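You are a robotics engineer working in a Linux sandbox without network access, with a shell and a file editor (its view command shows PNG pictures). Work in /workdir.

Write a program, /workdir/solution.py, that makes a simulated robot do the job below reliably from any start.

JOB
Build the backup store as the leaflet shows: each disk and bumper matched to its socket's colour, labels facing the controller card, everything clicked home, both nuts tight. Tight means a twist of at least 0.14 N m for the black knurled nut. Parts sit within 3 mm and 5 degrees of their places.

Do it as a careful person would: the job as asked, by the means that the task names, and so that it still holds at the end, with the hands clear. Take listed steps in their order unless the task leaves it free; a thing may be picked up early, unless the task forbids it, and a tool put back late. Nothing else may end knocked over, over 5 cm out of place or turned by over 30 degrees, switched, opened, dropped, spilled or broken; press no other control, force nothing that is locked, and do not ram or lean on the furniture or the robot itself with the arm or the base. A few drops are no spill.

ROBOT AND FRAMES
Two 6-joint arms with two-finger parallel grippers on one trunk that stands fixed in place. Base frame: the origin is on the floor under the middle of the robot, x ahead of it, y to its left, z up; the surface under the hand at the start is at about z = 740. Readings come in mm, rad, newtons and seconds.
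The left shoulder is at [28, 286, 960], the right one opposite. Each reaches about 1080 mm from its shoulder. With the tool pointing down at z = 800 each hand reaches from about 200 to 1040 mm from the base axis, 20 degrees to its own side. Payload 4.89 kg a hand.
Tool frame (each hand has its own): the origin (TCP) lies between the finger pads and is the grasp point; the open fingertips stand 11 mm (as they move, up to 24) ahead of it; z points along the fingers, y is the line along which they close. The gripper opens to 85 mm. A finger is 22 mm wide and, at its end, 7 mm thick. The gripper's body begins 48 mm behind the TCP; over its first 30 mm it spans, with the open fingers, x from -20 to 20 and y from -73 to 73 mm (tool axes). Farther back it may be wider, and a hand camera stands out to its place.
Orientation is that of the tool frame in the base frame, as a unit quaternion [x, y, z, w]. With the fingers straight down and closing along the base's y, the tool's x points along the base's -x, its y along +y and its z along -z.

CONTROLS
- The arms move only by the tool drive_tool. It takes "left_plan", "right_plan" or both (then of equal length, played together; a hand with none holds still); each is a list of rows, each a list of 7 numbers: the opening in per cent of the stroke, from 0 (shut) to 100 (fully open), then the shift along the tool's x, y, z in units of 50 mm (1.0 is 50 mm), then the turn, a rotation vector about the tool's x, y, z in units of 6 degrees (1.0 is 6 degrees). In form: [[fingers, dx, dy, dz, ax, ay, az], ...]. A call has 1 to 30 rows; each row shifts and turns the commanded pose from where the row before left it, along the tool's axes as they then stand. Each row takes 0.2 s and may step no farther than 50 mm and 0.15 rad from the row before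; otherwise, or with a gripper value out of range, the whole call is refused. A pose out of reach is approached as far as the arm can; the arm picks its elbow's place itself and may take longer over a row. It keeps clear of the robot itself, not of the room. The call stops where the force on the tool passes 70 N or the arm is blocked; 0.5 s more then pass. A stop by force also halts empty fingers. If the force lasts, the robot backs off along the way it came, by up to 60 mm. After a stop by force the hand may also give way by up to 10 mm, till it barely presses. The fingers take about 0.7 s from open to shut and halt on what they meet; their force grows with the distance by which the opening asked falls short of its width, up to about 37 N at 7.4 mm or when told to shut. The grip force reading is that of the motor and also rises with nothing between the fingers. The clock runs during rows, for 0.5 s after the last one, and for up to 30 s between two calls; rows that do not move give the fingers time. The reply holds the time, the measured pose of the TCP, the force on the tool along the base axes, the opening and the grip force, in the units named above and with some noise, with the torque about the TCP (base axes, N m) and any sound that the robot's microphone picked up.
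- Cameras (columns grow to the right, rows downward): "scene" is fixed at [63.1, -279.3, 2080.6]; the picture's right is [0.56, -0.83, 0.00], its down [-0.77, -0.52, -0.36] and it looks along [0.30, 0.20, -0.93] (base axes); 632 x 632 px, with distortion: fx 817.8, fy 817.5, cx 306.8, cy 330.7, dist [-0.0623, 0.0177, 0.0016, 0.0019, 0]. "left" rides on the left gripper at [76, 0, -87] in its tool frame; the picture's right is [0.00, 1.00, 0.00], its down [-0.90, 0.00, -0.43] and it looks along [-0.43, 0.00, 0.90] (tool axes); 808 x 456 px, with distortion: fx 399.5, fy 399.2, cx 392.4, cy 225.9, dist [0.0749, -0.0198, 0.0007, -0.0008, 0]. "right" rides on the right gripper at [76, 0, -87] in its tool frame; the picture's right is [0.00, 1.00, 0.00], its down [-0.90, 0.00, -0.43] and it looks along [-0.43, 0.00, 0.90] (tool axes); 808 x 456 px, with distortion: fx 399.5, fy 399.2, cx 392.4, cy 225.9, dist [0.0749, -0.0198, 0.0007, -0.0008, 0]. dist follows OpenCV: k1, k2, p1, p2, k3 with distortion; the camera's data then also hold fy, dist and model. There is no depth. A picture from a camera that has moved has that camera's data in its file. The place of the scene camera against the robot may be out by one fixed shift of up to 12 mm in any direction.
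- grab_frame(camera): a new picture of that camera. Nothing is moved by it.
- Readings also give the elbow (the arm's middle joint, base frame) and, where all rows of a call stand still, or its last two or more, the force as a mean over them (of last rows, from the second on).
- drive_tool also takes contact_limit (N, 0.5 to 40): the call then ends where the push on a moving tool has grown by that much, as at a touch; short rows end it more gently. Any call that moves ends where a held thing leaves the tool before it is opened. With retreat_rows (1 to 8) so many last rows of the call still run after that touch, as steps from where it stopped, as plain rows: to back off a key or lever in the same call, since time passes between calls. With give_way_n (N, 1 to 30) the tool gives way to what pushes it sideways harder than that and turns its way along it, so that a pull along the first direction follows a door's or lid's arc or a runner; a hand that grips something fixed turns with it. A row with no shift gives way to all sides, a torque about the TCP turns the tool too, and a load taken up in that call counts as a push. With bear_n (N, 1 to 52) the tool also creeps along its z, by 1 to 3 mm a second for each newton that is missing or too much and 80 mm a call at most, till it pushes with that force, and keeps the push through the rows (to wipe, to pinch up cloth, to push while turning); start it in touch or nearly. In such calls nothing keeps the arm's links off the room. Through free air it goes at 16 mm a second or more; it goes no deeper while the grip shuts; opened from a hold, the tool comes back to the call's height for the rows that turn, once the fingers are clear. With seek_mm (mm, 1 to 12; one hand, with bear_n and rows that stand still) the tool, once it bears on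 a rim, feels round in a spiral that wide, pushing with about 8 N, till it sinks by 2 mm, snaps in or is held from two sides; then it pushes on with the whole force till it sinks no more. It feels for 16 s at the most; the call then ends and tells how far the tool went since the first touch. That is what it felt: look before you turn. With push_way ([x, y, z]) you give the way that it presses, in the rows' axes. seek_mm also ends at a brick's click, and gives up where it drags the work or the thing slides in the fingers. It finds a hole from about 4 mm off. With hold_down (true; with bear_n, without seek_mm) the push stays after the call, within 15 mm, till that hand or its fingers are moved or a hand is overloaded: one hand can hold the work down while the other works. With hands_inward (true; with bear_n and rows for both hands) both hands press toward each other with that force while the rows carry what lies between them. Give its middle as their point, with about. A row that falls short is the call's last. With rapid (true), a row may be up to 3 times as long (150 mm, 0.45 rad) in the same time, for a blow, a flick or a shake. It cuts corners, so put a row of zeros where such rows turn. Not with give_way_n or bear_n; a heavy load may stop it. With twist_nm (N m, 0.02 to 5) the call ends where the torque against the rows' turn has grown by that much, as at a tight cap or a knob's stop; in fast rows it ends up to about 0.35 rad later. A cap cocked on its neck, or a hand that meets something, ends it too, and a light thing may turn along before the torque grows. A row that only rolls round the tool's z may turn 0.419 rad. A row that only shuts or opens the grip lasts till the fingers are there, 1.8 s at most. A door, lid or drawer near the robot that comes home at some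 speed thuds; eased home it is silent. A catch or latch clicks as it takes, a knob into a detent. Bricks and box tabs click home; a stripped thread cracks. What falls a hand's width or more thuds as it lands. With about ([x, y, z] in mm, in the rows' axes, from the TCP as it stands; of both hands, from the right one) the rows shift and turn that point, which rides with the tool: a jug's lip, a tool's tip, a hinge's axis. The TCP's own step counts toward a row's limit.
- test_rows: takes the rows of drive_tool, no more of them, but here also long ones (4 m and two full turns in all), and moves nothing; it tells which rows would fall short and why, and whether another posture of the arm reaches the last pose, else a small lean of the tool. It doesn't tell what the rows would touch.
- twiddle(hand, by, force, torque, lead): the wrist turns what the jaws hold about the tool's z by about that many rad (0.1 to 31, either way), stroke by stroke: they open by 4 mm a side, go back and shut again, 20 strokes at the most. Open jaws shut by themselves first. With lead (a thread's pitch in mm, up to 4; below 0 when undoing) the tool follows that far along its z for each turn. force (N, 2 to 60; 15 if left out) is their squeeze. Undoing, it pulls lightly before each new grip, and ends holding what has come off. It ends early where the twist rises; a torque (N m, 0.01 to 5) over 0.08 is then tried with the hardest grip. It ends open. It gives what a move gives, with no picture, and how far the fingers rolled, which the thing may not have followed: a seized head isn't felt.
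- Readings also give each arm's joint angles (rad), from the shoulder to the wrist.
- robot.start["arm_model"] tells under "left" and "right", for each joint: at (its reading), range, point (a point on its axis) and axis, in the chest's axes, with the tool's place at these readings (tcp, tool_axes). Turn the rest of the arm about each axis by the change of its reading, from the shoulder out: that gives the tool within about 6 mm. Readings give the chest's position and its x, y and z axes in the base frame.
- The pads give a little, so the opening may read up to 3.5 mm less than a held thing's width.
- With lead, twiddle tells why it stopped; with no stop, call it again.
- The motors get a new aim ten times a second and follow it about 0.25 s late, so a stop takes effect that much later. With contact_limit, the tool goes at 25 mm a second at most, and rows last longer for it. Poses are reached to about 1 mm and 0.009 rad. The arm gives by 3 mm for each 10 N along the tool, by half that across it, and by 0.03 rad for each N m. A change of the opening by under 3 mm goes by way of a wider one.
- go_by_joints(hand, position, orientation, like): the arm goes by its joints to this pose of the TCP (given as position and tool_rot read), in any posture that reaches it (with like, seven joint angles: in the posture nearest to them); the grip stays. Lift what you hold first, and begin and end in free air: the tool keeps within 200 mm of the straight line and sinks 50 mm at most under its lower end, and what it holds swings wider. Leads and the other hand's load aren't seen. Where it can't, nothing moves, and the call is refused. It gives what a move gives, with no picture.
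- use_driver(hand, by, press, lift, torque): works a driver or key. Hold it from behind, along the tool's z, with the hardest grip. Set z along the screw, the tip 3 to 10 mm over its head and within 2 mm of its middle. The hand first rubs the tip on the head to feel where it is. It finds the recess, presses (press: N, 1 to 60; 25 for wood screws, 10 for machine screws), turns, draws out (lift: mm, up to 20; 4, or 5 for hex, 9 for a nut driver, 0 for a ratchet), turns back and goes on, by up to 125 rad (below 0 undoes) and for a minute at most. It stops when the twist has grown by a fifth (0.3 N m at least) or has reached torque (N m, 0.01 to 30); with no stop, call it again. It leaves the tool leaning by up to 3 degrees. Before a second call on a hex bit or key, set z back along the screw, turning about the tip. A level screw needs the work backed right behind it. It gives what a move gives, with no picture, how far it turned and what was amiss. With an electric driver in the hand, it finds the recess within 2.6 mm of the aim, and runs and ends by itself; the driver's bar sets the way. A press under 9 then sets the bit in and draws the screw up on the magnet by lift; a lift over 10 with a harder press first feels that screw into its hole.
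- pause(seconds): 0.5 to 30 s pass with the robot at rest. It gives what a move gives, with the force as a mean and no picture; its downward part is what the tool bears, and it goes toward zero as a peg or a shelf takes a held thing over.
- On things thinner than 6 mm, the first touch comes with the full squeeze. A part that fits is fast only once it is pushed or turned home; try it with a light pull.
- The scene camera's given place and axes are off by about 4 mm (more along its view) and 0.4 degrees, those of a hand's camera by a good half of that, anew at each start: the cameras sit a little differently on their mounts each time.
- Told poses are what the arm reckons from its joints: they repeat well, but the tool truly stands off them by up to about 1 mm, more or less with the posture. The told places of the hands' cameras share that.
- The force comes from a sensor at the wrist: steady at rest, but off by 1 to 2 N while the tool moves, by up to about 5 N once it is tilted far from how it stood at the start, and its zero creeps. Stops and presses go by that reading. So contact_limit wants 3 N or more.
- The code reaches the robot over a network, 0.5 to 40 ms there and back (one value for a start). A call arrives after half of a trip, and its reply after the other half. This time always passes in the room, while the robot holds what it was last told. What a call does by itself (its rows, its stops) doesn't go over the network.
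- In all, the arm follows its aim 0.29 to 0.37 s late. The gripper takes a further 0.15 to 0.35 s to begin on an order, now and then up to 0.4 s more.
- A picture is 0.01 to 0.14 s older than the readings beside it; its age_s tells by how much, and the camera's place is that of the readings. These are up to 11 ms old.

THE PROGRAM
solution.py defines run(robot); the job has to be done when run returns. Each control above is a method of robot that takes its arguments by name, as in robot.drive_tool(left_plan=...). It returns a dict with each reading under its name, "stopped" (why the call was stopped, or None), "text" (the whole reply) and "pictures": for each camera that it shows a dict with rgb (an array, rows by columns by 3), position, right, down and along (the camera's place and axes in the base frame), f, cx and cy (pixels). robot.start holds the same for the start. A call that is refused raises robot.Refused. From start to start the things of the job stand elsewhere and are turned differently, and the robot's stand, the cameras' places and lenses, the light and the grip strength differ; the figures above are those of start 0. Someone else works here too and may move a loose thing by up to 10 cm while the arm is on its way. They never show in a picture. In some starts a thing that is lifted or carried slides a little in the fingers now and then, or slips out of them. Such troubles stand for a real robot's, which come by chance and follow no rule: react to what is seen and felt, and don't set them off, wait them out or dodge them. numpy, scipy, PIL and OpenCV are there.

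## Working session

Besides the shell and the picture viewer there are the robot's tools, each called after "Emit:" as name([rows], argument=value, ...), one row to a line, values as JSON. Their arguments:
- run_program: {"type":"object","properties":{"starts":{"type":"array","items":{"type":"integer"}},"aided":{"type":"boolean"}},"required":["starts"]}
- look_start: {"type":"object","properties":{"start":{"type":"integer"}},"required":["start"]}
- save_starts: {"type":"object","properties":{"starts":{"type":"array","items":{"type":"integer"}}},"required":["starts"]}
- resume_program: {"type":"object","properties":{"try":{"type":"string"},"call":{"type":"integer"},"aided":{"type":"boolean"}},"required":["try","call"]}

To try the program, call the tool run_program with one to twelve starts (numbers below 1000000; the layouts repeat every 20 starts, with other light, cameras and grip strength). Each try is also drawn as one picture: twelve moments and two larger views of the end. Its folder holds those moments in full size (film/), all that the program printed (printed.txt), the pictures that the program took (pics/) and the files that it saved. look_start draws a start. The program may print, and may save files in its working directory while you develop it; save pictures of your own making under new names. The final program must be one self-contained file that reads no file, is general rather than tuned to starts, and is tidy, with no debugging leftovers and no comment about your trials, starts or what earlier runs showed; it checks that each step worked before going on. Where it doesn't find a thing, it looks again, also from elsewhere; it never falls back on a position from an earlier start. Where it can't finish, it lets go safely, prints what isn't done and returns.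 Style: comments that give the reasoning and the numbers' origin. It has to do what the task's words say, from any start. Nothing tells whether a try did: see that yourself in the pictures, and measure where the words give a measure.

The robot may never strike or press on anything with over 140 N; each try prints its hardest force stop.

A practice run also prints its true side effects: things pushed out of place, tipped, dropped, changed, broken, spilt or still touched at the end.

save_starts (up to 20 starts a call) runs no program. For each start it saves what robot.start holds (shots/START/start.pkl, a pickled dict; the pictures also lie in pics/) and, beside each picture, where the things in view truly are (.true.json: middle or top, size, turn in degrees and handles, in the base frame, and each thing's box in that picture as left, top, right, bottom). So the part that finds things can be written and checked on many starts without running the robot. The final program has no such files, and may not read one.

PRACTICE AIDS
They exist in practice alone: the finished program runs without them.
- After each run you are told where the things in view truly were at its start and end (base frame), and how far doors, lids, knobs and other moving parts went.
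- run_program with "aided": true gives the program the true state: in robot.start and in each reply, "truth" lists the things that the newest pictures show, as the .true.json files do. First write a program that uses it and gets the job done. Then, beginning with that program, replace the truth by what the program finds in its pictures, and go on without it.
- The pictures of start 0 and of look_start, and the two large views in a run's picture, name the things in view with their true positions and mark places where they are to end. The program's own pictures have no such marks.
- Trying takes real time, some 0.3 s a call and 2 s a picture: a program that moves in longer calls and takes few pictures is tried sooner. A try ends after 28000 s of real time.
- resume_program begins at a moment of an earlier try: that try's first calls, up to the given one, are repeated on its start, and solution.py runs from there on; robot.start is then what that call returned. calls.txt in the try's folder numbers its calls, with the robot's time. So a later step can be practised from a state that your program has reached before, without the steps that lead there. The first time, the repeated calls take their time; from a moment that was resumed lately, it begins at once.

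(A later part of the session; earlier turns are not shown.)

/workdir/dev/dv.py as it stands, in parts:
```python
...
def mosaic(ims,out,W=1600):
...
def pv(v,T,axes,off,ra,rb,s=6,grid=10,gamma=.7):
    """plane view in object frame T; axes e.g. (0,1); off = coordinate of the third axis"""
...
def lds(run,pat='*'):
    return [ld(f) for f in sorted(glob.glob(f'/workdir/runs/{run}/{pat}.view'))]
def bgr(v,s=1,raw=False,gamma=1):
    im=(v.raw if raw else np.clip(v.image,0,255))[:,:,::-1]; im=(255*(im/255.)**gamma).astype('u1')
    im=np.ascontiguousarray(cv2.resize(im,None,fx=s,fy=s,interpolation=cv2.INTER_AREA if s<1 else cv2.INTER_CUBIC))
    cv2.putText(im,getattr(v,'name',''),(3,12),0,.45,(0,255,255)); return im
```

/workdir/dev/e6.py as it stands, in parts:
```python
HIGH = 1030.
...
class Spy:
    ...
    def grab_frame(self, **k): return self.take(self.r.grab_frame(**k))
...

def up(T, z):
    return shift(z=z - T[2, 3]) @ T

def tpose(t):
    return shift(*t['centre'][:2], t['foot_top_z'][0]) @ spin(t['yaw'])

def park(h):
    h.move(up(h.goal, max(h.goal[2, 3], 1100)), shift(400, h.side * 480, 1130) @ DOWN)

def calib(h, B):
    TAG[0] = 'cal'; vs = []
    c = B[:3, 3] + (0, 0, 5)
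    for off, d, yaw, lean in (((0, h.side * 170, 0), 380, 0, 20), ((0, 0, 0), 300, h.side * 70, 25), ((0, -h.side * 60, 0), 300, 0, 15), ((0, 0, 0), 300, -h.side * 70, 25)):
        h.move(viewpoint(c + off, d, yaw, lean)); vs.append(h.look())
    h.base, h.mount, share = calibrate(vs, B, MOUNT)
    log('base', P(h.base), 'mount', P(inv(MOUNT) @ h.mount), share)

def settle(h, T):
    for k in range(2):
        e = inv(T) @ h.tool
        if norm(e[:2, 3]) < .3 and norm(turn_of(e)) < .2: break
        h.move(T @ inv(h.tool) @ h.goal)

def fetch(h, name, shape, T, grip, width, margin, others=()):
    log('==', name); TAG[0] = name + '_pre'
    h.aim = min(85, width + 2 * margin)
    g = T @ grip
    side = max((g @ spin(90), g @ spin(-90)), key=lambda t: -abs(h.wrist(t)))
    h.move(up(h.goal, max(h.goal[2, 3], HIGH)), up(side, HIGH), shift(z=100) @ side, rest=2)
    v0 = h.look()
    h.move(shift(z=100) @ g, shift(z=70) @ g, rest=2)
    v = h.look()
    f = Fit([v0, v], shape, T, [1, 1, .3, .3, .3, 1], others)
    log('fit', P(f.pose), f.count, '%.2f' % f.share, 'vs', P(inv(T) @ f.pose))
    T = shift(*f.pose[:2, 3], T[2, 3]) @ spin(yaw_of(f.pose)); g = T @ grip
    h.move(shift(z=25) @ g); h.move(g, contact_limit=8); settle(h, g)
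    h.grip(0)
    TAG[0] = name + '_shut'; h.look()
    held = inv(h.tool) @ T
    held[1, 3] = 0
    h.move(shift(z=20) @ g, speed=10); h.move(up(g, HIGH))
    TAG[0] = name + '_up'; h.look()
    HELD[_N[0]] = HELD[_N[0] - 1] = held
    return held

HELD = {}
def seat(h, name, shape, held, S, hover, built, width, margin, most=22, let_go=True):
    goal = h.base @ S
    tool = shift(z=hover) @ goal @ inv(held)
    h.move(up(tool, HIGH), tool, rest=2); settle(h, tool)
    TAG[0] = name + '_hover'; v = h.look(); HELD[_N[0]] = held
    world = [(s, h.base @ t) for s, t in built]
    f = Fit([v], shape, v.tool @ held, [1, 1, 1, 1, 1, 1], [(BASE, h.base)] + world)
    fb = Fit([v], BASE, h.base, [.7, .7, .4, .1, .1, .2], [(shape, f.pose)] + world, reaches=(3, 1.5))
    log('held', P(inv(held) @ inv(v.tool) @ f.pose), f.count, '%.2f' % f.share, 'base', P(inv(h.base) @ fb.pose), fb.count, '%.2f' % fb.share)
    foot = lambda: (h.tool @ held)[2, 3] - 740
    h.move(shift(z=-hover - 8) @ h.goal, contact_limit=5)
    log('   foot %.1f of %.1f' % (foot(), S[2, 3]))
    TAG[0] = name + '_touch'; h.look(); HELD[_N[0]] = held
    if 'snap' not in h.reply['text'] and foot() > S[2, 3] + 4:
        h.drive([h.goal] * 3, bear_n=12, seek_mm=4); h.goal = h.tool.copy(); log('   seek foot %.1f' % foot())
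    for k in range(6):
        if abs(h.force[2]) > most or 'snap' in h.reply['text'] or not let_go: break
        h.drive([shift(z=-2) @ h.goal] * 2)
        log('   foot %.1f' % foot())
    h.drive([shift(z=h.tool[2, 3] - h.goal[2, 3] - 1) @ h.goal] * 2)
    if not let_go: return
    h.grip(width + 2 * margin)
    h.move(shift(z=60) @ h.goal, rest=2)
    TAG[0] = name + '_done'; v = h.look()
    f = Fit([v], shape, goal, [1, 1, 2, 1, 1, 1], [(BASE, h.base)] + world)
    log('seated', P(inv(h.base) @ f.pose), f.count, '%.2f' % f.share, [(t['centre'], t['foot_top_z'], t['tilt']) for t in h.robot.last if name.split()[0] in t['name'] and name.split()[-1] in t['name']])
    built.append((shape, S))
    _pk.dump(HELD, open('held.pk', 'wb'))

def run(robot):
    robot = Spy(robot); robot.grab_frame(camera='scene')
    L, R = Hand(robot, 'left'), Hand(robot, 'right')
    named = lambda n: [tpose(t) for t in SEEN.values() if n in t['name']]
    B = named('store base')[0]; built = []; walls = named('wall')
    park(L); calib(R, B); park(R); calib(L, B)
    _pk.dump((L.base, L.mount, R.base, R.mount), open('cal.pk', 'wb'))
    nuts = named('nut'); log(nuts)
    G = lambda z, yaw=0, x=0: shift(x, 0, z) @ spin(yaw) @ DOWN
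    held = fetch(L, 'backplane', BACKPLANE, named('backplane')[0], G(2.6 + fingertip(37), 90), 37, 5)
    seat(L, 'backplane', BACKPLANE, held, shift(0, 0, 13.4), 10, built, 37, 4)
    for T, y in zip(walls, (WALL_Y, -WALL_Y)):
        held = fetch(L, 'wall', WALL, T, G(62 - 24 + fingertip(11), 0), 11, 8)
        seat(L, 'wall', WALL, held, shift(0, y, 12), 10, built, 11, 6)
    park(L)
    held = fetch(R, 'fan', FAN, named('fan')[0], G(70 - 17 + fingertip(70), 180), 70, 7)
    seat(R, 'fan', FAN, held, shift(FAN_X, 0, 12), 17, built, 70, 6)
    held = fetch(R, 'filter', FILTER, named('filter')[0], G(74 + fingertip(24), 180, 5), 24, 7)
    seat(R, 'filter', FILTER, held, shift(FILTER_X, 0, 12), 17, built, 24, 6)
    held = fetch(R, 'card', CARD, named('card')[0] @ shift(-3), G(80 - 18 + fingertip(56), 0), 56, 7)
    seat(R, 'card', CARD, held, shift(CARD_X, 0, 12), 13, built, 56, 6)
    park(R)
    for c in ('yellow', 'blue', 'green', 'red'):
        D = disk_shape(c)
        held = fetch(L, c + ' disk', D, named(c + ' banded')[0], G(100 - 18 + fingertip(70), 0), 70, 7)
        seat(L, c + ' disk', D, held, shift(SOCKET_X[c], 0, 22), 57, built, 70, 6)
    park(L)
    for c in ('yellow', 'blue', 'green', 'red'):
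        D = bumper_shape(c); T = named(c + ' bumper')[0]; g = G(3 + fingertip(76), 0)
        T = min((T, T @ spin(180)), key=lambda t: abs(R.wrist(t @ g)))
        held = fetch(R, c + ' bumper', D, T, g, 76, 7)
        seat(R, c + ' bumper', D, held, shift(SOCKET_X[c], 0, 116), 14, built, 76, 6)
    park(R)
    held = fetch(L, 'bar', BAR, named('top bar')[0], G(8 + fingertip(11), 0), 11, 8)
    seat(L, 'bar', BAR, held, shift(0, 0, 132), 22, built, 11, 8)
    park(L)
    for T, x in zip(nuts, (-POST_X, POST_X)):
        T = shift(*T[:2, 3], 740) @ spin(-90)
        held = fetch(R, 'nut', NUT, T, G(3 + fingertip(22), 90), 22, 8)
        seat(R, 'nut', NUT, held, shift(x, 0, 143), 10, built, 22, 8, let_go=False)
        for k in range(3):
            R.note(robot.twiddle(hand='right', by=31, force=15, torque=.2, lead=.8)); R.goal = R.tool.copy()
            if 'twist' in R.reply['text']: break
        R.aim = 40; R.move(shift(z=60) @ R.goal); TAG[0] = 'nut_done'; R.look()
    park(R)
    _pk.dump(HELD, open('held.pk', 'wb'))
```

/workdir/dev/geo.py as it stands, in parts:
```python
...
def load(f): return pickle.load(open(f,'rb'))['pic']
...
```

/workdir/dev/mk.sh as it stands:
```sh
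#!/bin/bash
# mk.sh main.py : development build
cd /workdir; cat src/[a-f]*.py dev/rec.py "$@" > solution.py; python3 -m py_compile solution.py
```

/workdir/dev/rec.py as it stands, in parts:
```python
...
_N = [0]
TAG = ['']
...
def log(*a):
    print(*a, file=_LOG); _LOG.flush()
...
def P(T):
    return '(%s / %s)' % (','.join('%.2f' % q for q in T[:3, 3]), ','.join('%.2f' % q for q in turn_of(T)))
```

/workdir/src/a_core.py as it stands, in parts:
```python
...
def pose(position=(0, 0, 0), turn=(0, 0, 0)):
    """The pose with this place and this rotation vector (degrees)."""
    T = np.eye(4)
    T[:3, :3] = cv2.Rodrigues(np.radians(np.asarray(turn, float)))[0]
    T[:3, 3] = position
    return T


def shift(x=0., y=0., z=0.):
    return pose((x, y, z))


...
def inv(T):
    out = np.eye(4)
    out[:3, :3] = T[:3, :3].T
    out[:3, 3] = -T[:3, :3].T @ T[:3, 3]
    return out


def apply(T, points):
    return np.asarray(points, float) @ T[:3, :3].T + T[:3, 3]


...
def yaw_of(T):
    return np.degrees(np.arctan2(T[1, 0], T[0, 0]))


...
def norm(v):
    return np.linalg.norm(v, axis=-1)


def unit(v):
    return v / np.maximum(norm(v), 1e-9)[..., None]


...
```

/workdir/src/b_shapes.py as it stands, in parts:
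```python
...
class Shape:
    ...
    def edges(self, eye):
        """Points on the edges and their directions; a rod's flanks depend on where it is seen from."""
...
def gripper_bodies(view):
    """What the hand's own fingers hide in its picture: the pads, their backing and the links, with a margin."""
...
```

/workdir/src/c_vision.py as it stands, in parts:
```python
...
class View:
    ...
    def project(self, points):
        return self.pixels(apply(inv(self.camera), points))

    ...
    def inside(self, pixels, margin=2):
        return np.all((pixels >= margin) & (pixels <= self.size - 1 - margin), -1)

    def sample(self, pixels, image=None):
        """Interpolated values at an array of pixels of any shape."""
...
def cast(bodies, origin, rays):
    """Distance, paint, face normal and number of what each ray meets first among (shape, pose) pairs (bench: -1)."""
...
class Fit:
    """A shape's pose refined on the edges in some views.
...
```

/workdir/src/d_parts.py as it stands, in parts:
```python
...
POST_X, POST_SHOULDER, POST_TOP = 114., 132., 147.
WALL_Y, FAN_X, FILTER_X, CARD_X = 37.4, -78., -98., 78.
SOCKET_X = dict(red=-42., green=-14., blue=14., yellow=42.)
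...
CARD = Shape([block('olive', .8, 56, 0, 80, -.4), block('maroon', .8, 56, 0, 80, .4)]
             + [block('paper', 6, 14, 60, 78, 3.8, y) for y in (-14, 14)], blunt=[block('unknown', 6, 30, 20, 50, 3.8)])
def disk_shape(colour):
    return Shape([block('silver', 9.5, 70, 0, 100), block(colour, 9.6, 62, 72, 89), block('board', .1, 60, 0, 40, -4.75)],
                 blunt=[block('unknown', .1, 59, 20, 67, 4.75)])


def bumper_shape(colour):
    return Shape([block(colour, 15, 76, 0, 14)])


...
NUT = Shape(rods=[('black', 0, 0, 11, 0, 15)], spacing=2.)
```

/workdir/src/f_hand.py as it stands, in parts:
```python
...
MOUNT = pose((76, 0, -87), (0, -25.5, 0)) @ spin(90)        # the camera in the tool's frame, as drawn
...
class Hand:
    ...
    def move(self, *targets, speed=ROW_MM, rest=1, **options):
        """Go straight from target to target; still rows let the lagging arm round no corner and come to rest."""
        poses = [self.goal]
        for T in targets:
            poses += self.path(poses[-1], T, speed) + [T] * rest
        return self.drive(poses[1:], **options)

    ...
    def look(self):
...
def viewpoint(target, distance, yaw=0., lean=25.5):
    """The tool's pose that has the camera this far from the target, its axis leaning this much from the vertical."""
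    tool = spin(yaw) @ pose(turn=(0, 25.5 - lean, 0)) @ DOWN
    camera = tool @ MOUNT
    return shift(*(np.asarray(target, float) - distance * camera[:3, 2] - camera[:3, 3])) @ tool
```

View /workdir/runs/007_start0/film.png

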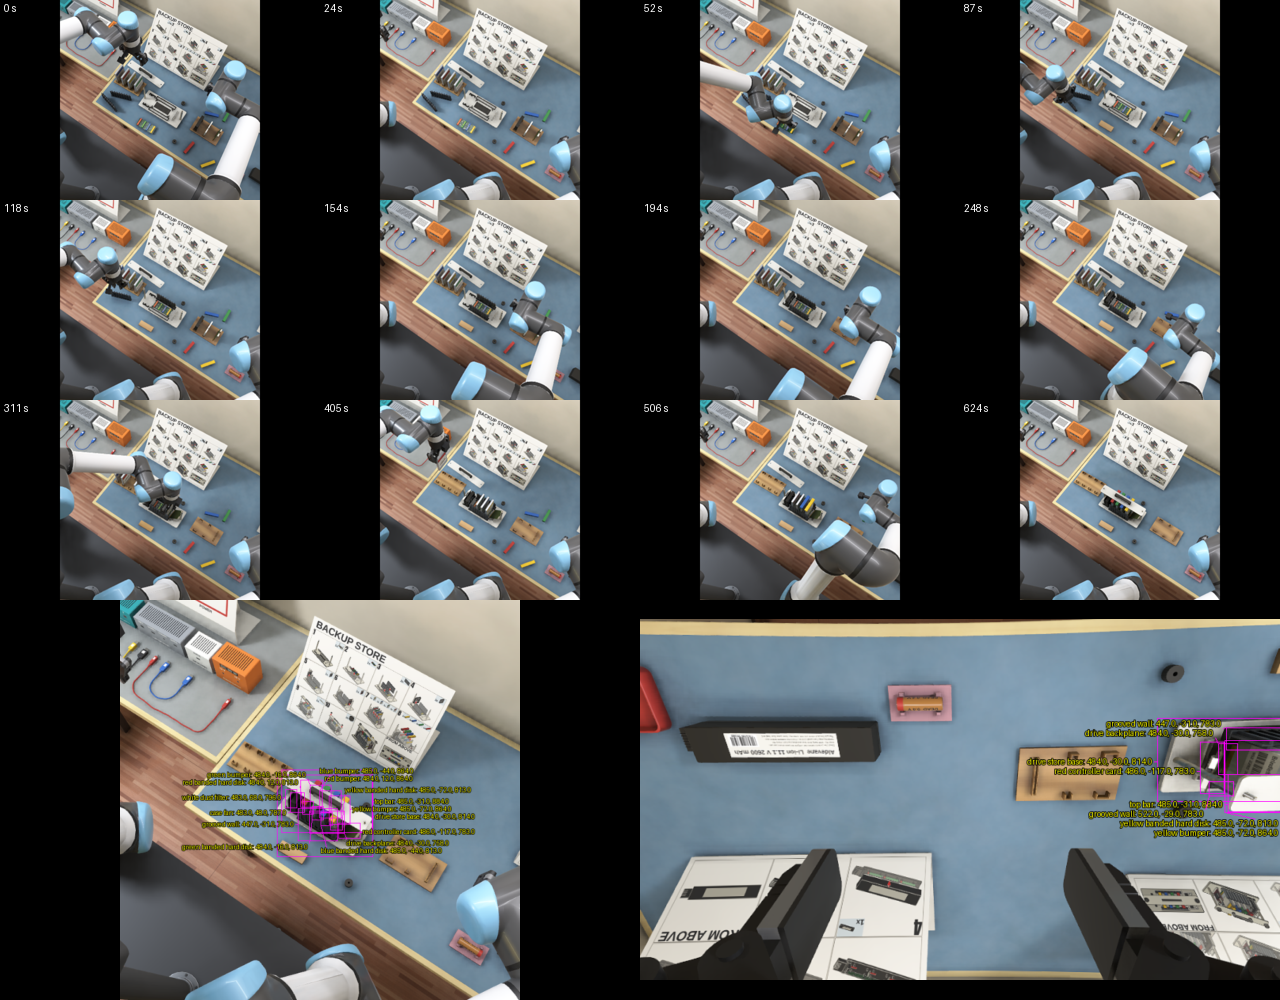

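```bash
cd /workdir; export OMP_NUM_THREADS=1; cat > dev/t5.py <<'E'
exec(open('/workdir/dev/dv.py').read())
Lb,Lm,Rb,Rm=pickle.load(open('runs/007_start0/cal.pk','rb'))
ims=[]
for v in lds('007_start0','*cal')[1:4]+lds('007_start0','*cal')[5:8]+lds('007_start0','*backplane_[htd]*'):
    v.camera=v.tool@(Lm if v.hand=='left' else Rm); B=Lb if v.hand=='left' else Rb
    ims.append(pv(v,B,(0,1),21,(70,90),(-36,36),s=8,gamma=1.6,grid=5))
mosaic(ims,'v/a.png',1600)
E
python3 dev/t5.py
```

```text
(no output)
```

View /workdir/v/a.png

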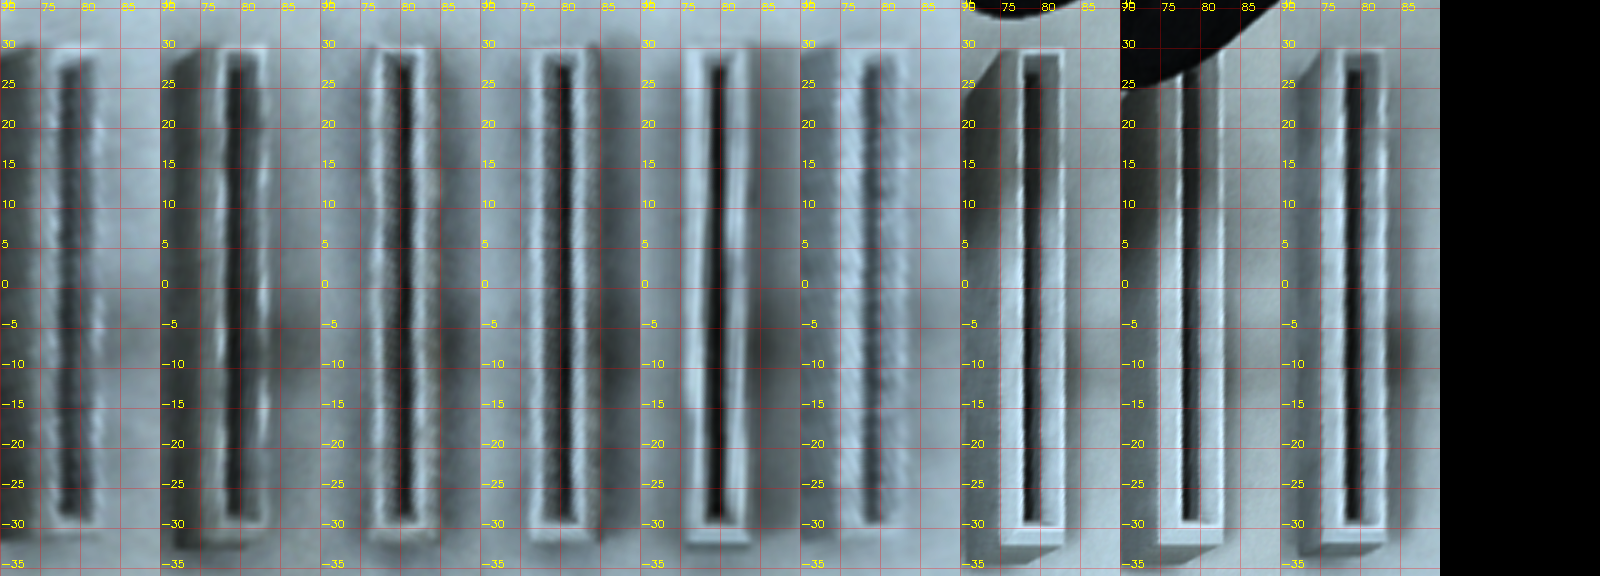

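```bash
cd /workdir; export OMP_NUM_THREADS=1; sed -i 's/37.4, -78., -98., 78./37.4, -78., -98., 80./; s/block(.unknown., 9, 64, PLATE, 21, CARD_X)/block('"'unknown'"', 8, 63, PLATE, 21, CARD_X)/' src/d_parts.py; cat >> dev/dv.py <<'E'
def wire(v,S,T,s=2,pad=25,gamma=.6,box=None,others=()):
    """all visible edge points of a shape drawn small over an enlarged picture"""
    eye=v.camera[:3,3]; pts,_=S.edges(apply(inv(T),eye)); w=apply(T,pts); at=v.project(w)
    d=cast([(S,T)]+list(others)+gripper_bodies(v),eye,unit(w-eye))[0]; at=at[(d>norm(w-eye)-1)&v.inside(at)]
    im=bgr(v,s,gamma=gamma)
    for a in at: cv2.circle(im,tuple(int(round(16*q)) for q in (a+.5)*s-.5),14,(0,255,255),-1,cv2.LINE_AA,4)
    lo,hi=(np.maximum(at.min(0)-pad,0),at.max(0)+pad) if box is None else np.reshape(box,(2,2))
    im=np.ascontiguousarray(im[int(lo[1]*s):int(hi[1]*s),int(lo[0]*s):int(hi[0]*s)]); cv2.putText(im,v.name,(3,12),0,.45,(0,0,255)); return im
def shape_of(name):
    n=name.split('_')[2]
    if 'disk' in n: return disk_shape(n.split('-')[0])
    if 'bumper' in n: return bumper_shape(n.split('-')[0])
    return globals()[n.upper()]
E
cat > dev/t5.py <<'E'
exec(open('/workdir/dev/dv.py').read())
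H=pickle.load(open('runs/007_start0/held.pk','rb'))
ims=[];seen=set()
for v in lds('007_start0','*_hover'):
    n=v.name.split('_')[2].split('-')[-1]
    if n in seen: continue
    seen.add(n)
    ims.append(wire(v,shape_of(v.name),v.tool@H[int(v.name[:3])],2,20))
mosaic([ims[k] for k in (0,1,2,3,4,5,6,7)],'v/a.png',1700)
E
python3 dev/t5.py
```

```text
(no output)
```

View /workdir/v/a.png

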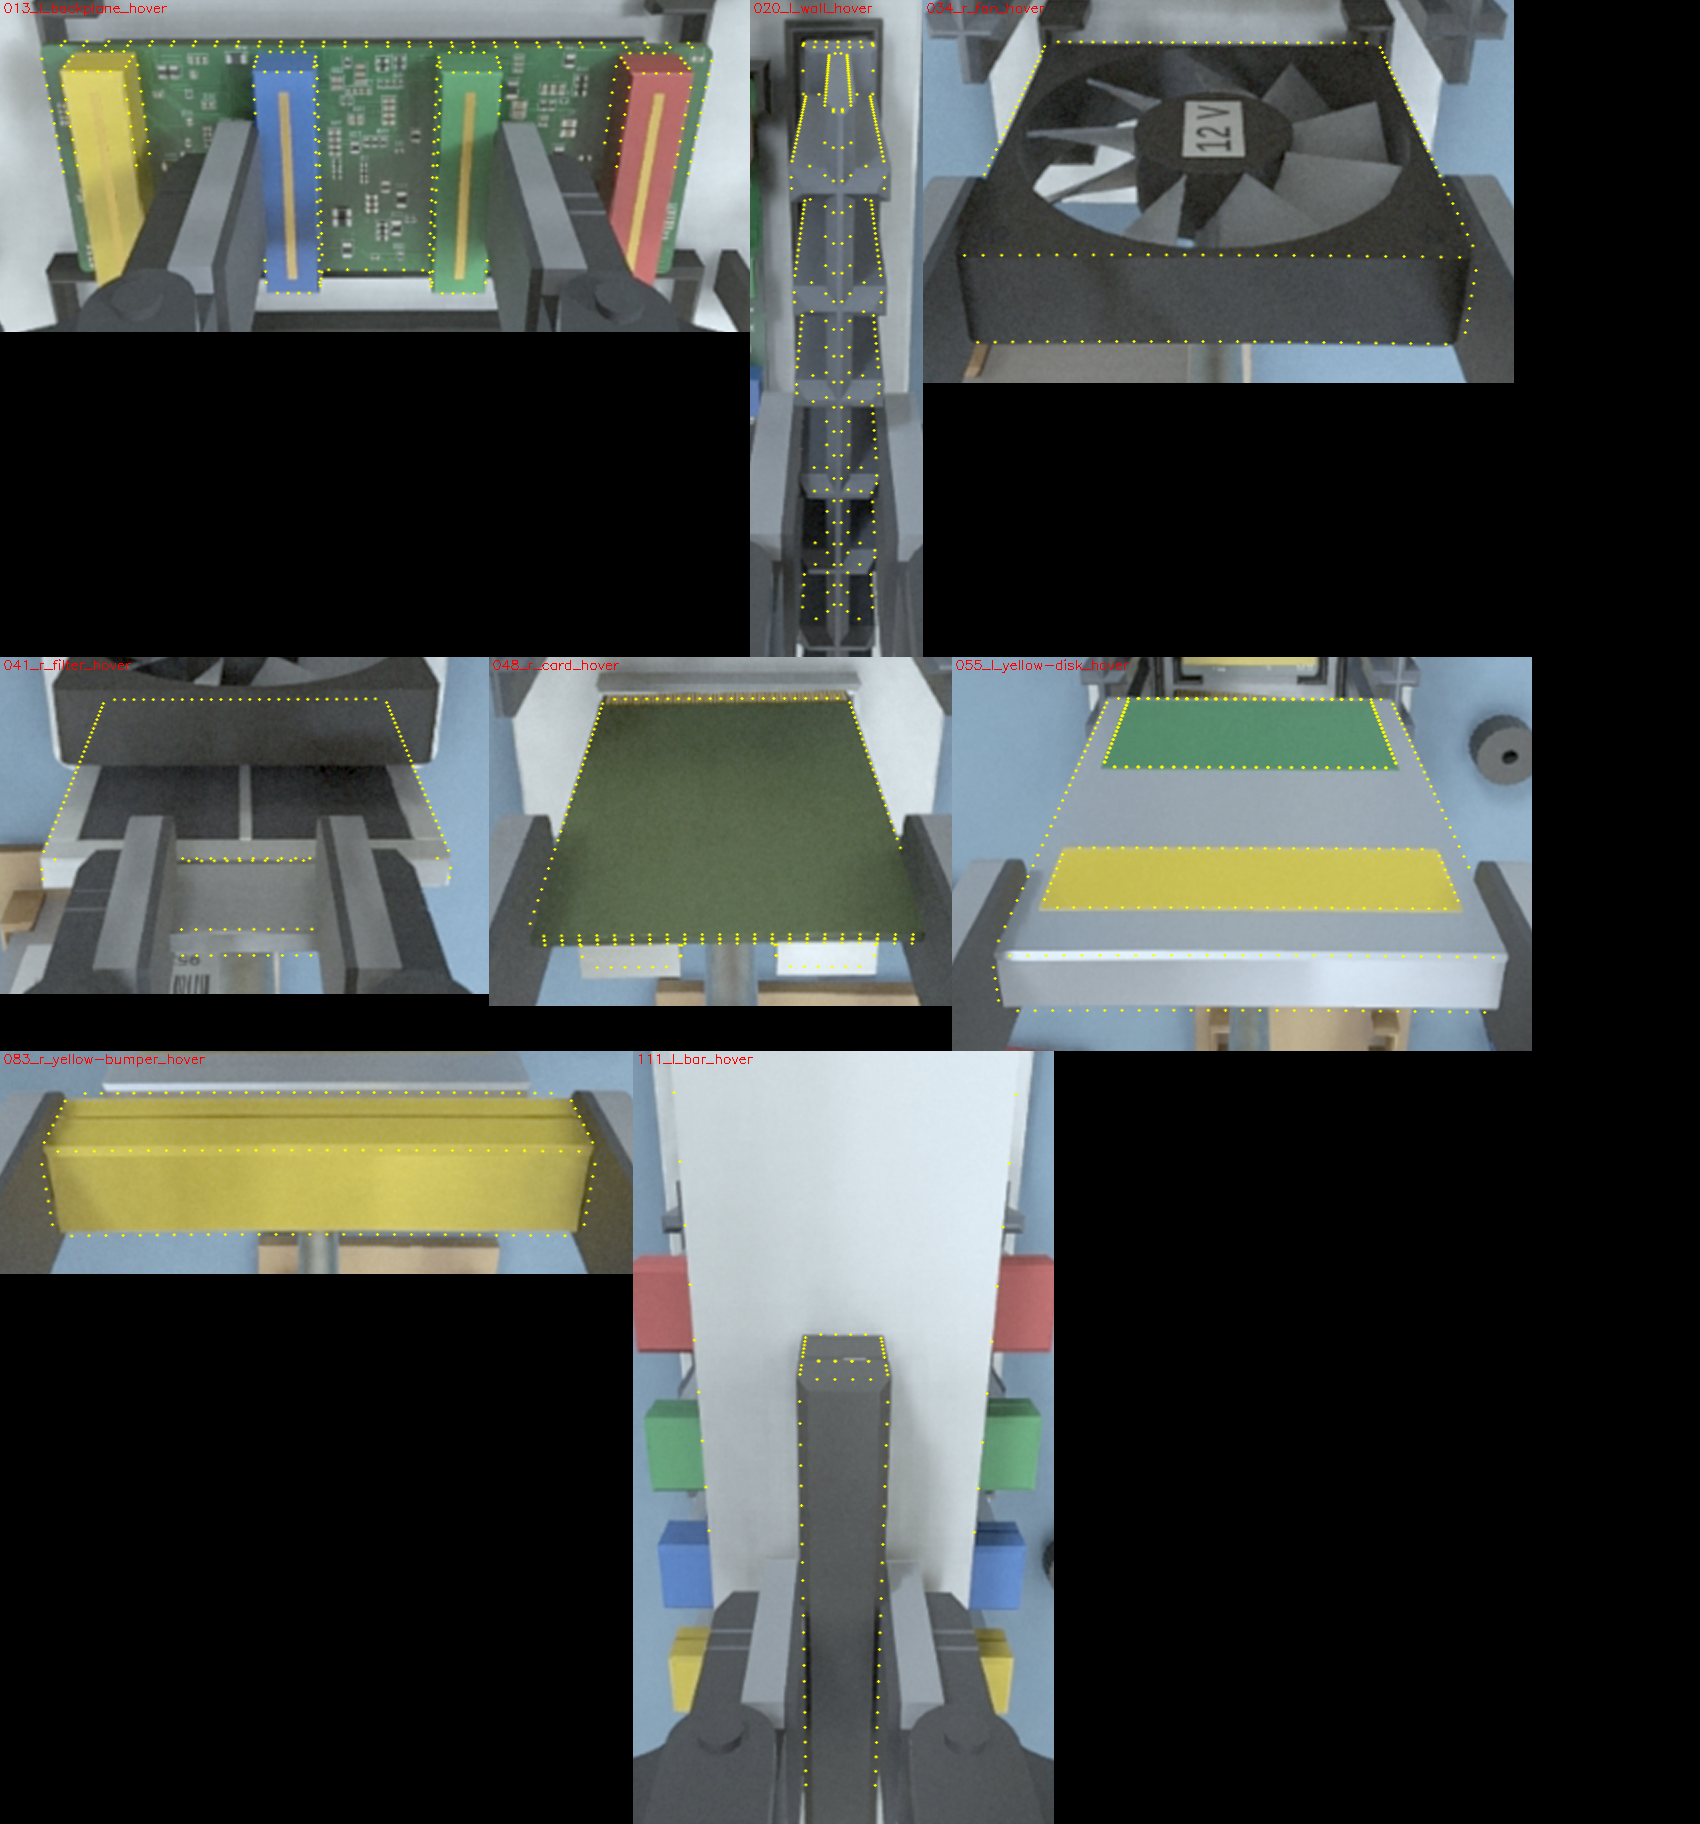

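```bash
cd /workdir; export OMP_NUM_THREADS=1; python3 - <<'E'
s=open('dev/e6.py').read()
s=s.replace('''def up(T, z):''','''def quick_nuts(views):
    out = []
    for v in views:
        xs, ys = np.arange(180, 1000, 1.5), np.arange(-550, 480, 1.5)
        X, Y = np.meshgrid(xs, ys); px = v.project(np.stack([X, Y, 0 * X + 748], -1)); im = v.sample(px)
        ok = v.inside(px, 5) & (px[..., 1] < 275)
        dark = ((im[..., 2] < 85) & (im[..., 2] < 1.25 * im[..., 0]) & (im[..., 0] < 1.4 * im[..., 2]) & ok).astype('u1')
        n, lab, st, c = cv2.connectedComponentsWithStats(dark)
        for k in range(1, n):
            if 150 < st[k, 4] < 330 and max(st[k, 2:4]) < 24 and st[k, 4] > .62 * st[k, 2] * st[k, 3]:
                f = Fit([v], NUT, shift(xs[0] + 1.5 * c[k, 0], ys[0] + 1.5 * c[k, 1], 740), [2, 2, 0, 0, 0, 0])
                if f.share > .55 and f.count > 25 and all(norm(f.pose[:2, 3] - o[:2, 3]) > 15 for o in out): out.append(f.pose)
    return out

def true_now(h, name, near):
    c = [t for t in h.robot.last if name.split()[0] in t['name'] and name.split()[-1] in t['name']]
    return min(c, key=lambda t: norm(np.array(t['centre']) - near)) if c else None

def check(h, name, shape, held, tag):
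    T = h.tool @ held; t = true_now(h, name, apply(T, shape.middle))
    if t: log('  true', tag, (np.array(t['centre']) - apply(T, shape.middle)).round(1), 'dyaw %.0f' % ((t['yaw'] - yaw_of(T) + 90) % 180 - 90), 'tilt', t['tilt'], 'w', h.opening)
    return t

def up(T, z):''')
s=s.replace('''    v0 = h.look()
''','''    v0 = h.look()
    t = true_now(h, name, T[:3, 3])
    if t and norm(tpose(t)[:2, 3] - T[:2, 3]) > 6:
        log('MOVED', name, P(T), P(tpose(t))); return fetch(h, name, shape, tpose(t), grip, width, margin)
''')
s=s.replace('''    f = Fit([v0, v], shape''','''    t = true_now(h, name, T[:3, 3])
    if t and norm(tpose(t)[:2, 3] - T[:2, 3]) > 6:
        log('MOVED late', name, P(T), P(tpose(t))); return fetch(h, name, shape, tpose(t), grip, width, margin)
    f = Fit([v0, v], shape''')
s=s.replace("    TAG[0] = name + '_up'; h.look()\n","    TAG[0] = name + '_up'; h.look(); check(h, name, shape, held, 'up')\n")
s=s.replace("    TAG[0] = name + '_shut'; h.look()\n    held = inv(h.tool) @ T\n    held[1, 3] = 0\n","    TAG[0] = name + '_shut'; h.look()\n    held = inv(h.tool) @ T\n    held[1, 3] = 0\n    check(h, name, shape, held, 'shut')\n")
s=s.replace("    h.move(up(tool, HIGH), tool, rest=2); settle(h, tool)\n","""    if abs(h.opening - width) < 3: h.move(up(tool, HIGH), rest=1)
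    if abs(h.opening - width) < 3: h.move(shift(z=8) @ tool, rest=1)
    if abs(h.opening - width) > 3:
        log('LOST', name, h.opening); h.aim = 85; h.move(up(h.goal, HIGH)); TAG[0] = name + '_lost'; h.look(); log(true_now(h, name, h.position)); h.robot.grab_frame(camera='scene'); log(true_now(h, name, h.position)); return False
    h.move(tool, contact_limit=6); settle(h, tool)
""")
s=s.replace("HELD[_N[0]] = held\n    world","HELD[_N[0]] = held; check(h, name, shape, held, 'hover')\n    world")
s=s.replace("    if not let_go: return\n","    if not let_go: return True\n")
s=s.replace("    TAG[0] = name + '_touch'; h.look(); HELD[_N[0]] = held\n","")
s=s.replace("h.move(viewpoint(c + off, d, yaw, lean)); vs.append(h.look())","h.move(viewpoint(c + off, d, yaw, lean)); vs.append(h.look())")
s=s.replace("    log('base', P(h.base), 'mount', P(inv(MOUNT) @ h.mount), share)\n","""    log('base', P(h.base), 'mount', P(inv(MOUNT) @ h.mount), share)
    TAG[0] = 'wide'
    for dx in (-90, 110):
        h.move(viewpoint(c + (dx + 60, h.side * 150, 0), 480, 0, 8)); vs.append(h.look())
    return vs
""")
s=s.replace("park(L); calib(R, B); park(R); calib(L, B)","park(L); vs = calib(R, B); park(R); vs += calib(L, B)")
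s=s.replace("nuts = named('nut'); log(nuts)","nuts = quick_nuts(vs); log('nuts', [P(n) for n in nuts])")
s=s.replace("seat(R, 'card', CARD, held, shift(CARD_X, 0, 12), 13","seat(R, 'card', CARD, held, shift(CARD_X, 0, 12), 12").replace("shift(SOCKET_X[c], 0, 22), 57","shift(SOCKET_X[c], 0, 23), 56").replace("0, 116), 14","0, 117), 12").replace("shift(0, 0, 13.4)","shift(0, 0, 14)").replace("shift(0, 0, 132), 22","shift(0, 0, 131.5), 21")
s=s.replace("        seat(R, 'nut', NUT, held, shift(x, 0, 143), 10, built, 22, 8, let_go=False)\n","        if not seat(R, 'nut', NUT, held, shift(x, 0, 144), 9, built, 22, 8, let_go=False): continue\n")
s=s.replace("            if 'twist' in R.reply['text']: break\n","            log('   twiddle foot %.1f' % ((R.tool @ held)[2, 3] - 740))\n            if R.stopped: break\n")
s=s.replace("def run(robot):\n","""def run(robot):
    try: work(robot)
    except Exception:
        import traceback; log(traceback.format_exc())
    _pk.dump(HELD, open('held.pk', 'wb'))

def work(robot):
""")
open('dev/e7.py','w').write(s)
E
dev/mk.sh dev/e7.py; cat > dev/t5.py <<'E'
exec(open('/workdir/dev/dv.py').read())
s=open('dev/e7.py').read(); exec(s[s.index('def quick_nuts'):s.index('def true_now')])
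for st in (1,2,3,9,13): print([n[:2,3].round() for n in quick_nuts(lds(f'005_start{st}'))])
E
python3 dev/t5.py
```

```text
[array([ 356., -148.]), array([ 297., -227.])]
[array([ 360., -131.])]
[array([312., 112.]), array([621.,  43.])]
[array([ 311., -150.])]
[array([ 297., -292.])]
```

```bash
cd /workdir; export OMP_NUM_THREADS=1; sed -i 's/150 < st\[k, 4\] < 330 and max(st\[k, 2:4\]) < 24/130 < st[k, 4] < 400 and max(st[k, 2:4]) < 27/; s/f.share > .55 and f.count > 25/f.share > .45 and f.count > 20/; s/(im\[..., 2\] < 85) \& (im\[..., 2\] < 1.25 \* im\[..., 0\])/(im[..., 2] < 105) \& (im[..., 2] < 1.3 * im[..., 0])/' dev/e7.py; python3 dev/t5.py; dev/mk.sh dev/e7.py
```

```text
[array([ 356., -148.]), array([ 297., -227.])]
[array([ 360., -131.]), array([ 615., -249.])]
[array([312., 112.]), array([621.,  43.])]
[array([ 550., -261.]), array([ 311., -150.])]
[array([ 579., -308.]), array([ 297., -292.])]
```

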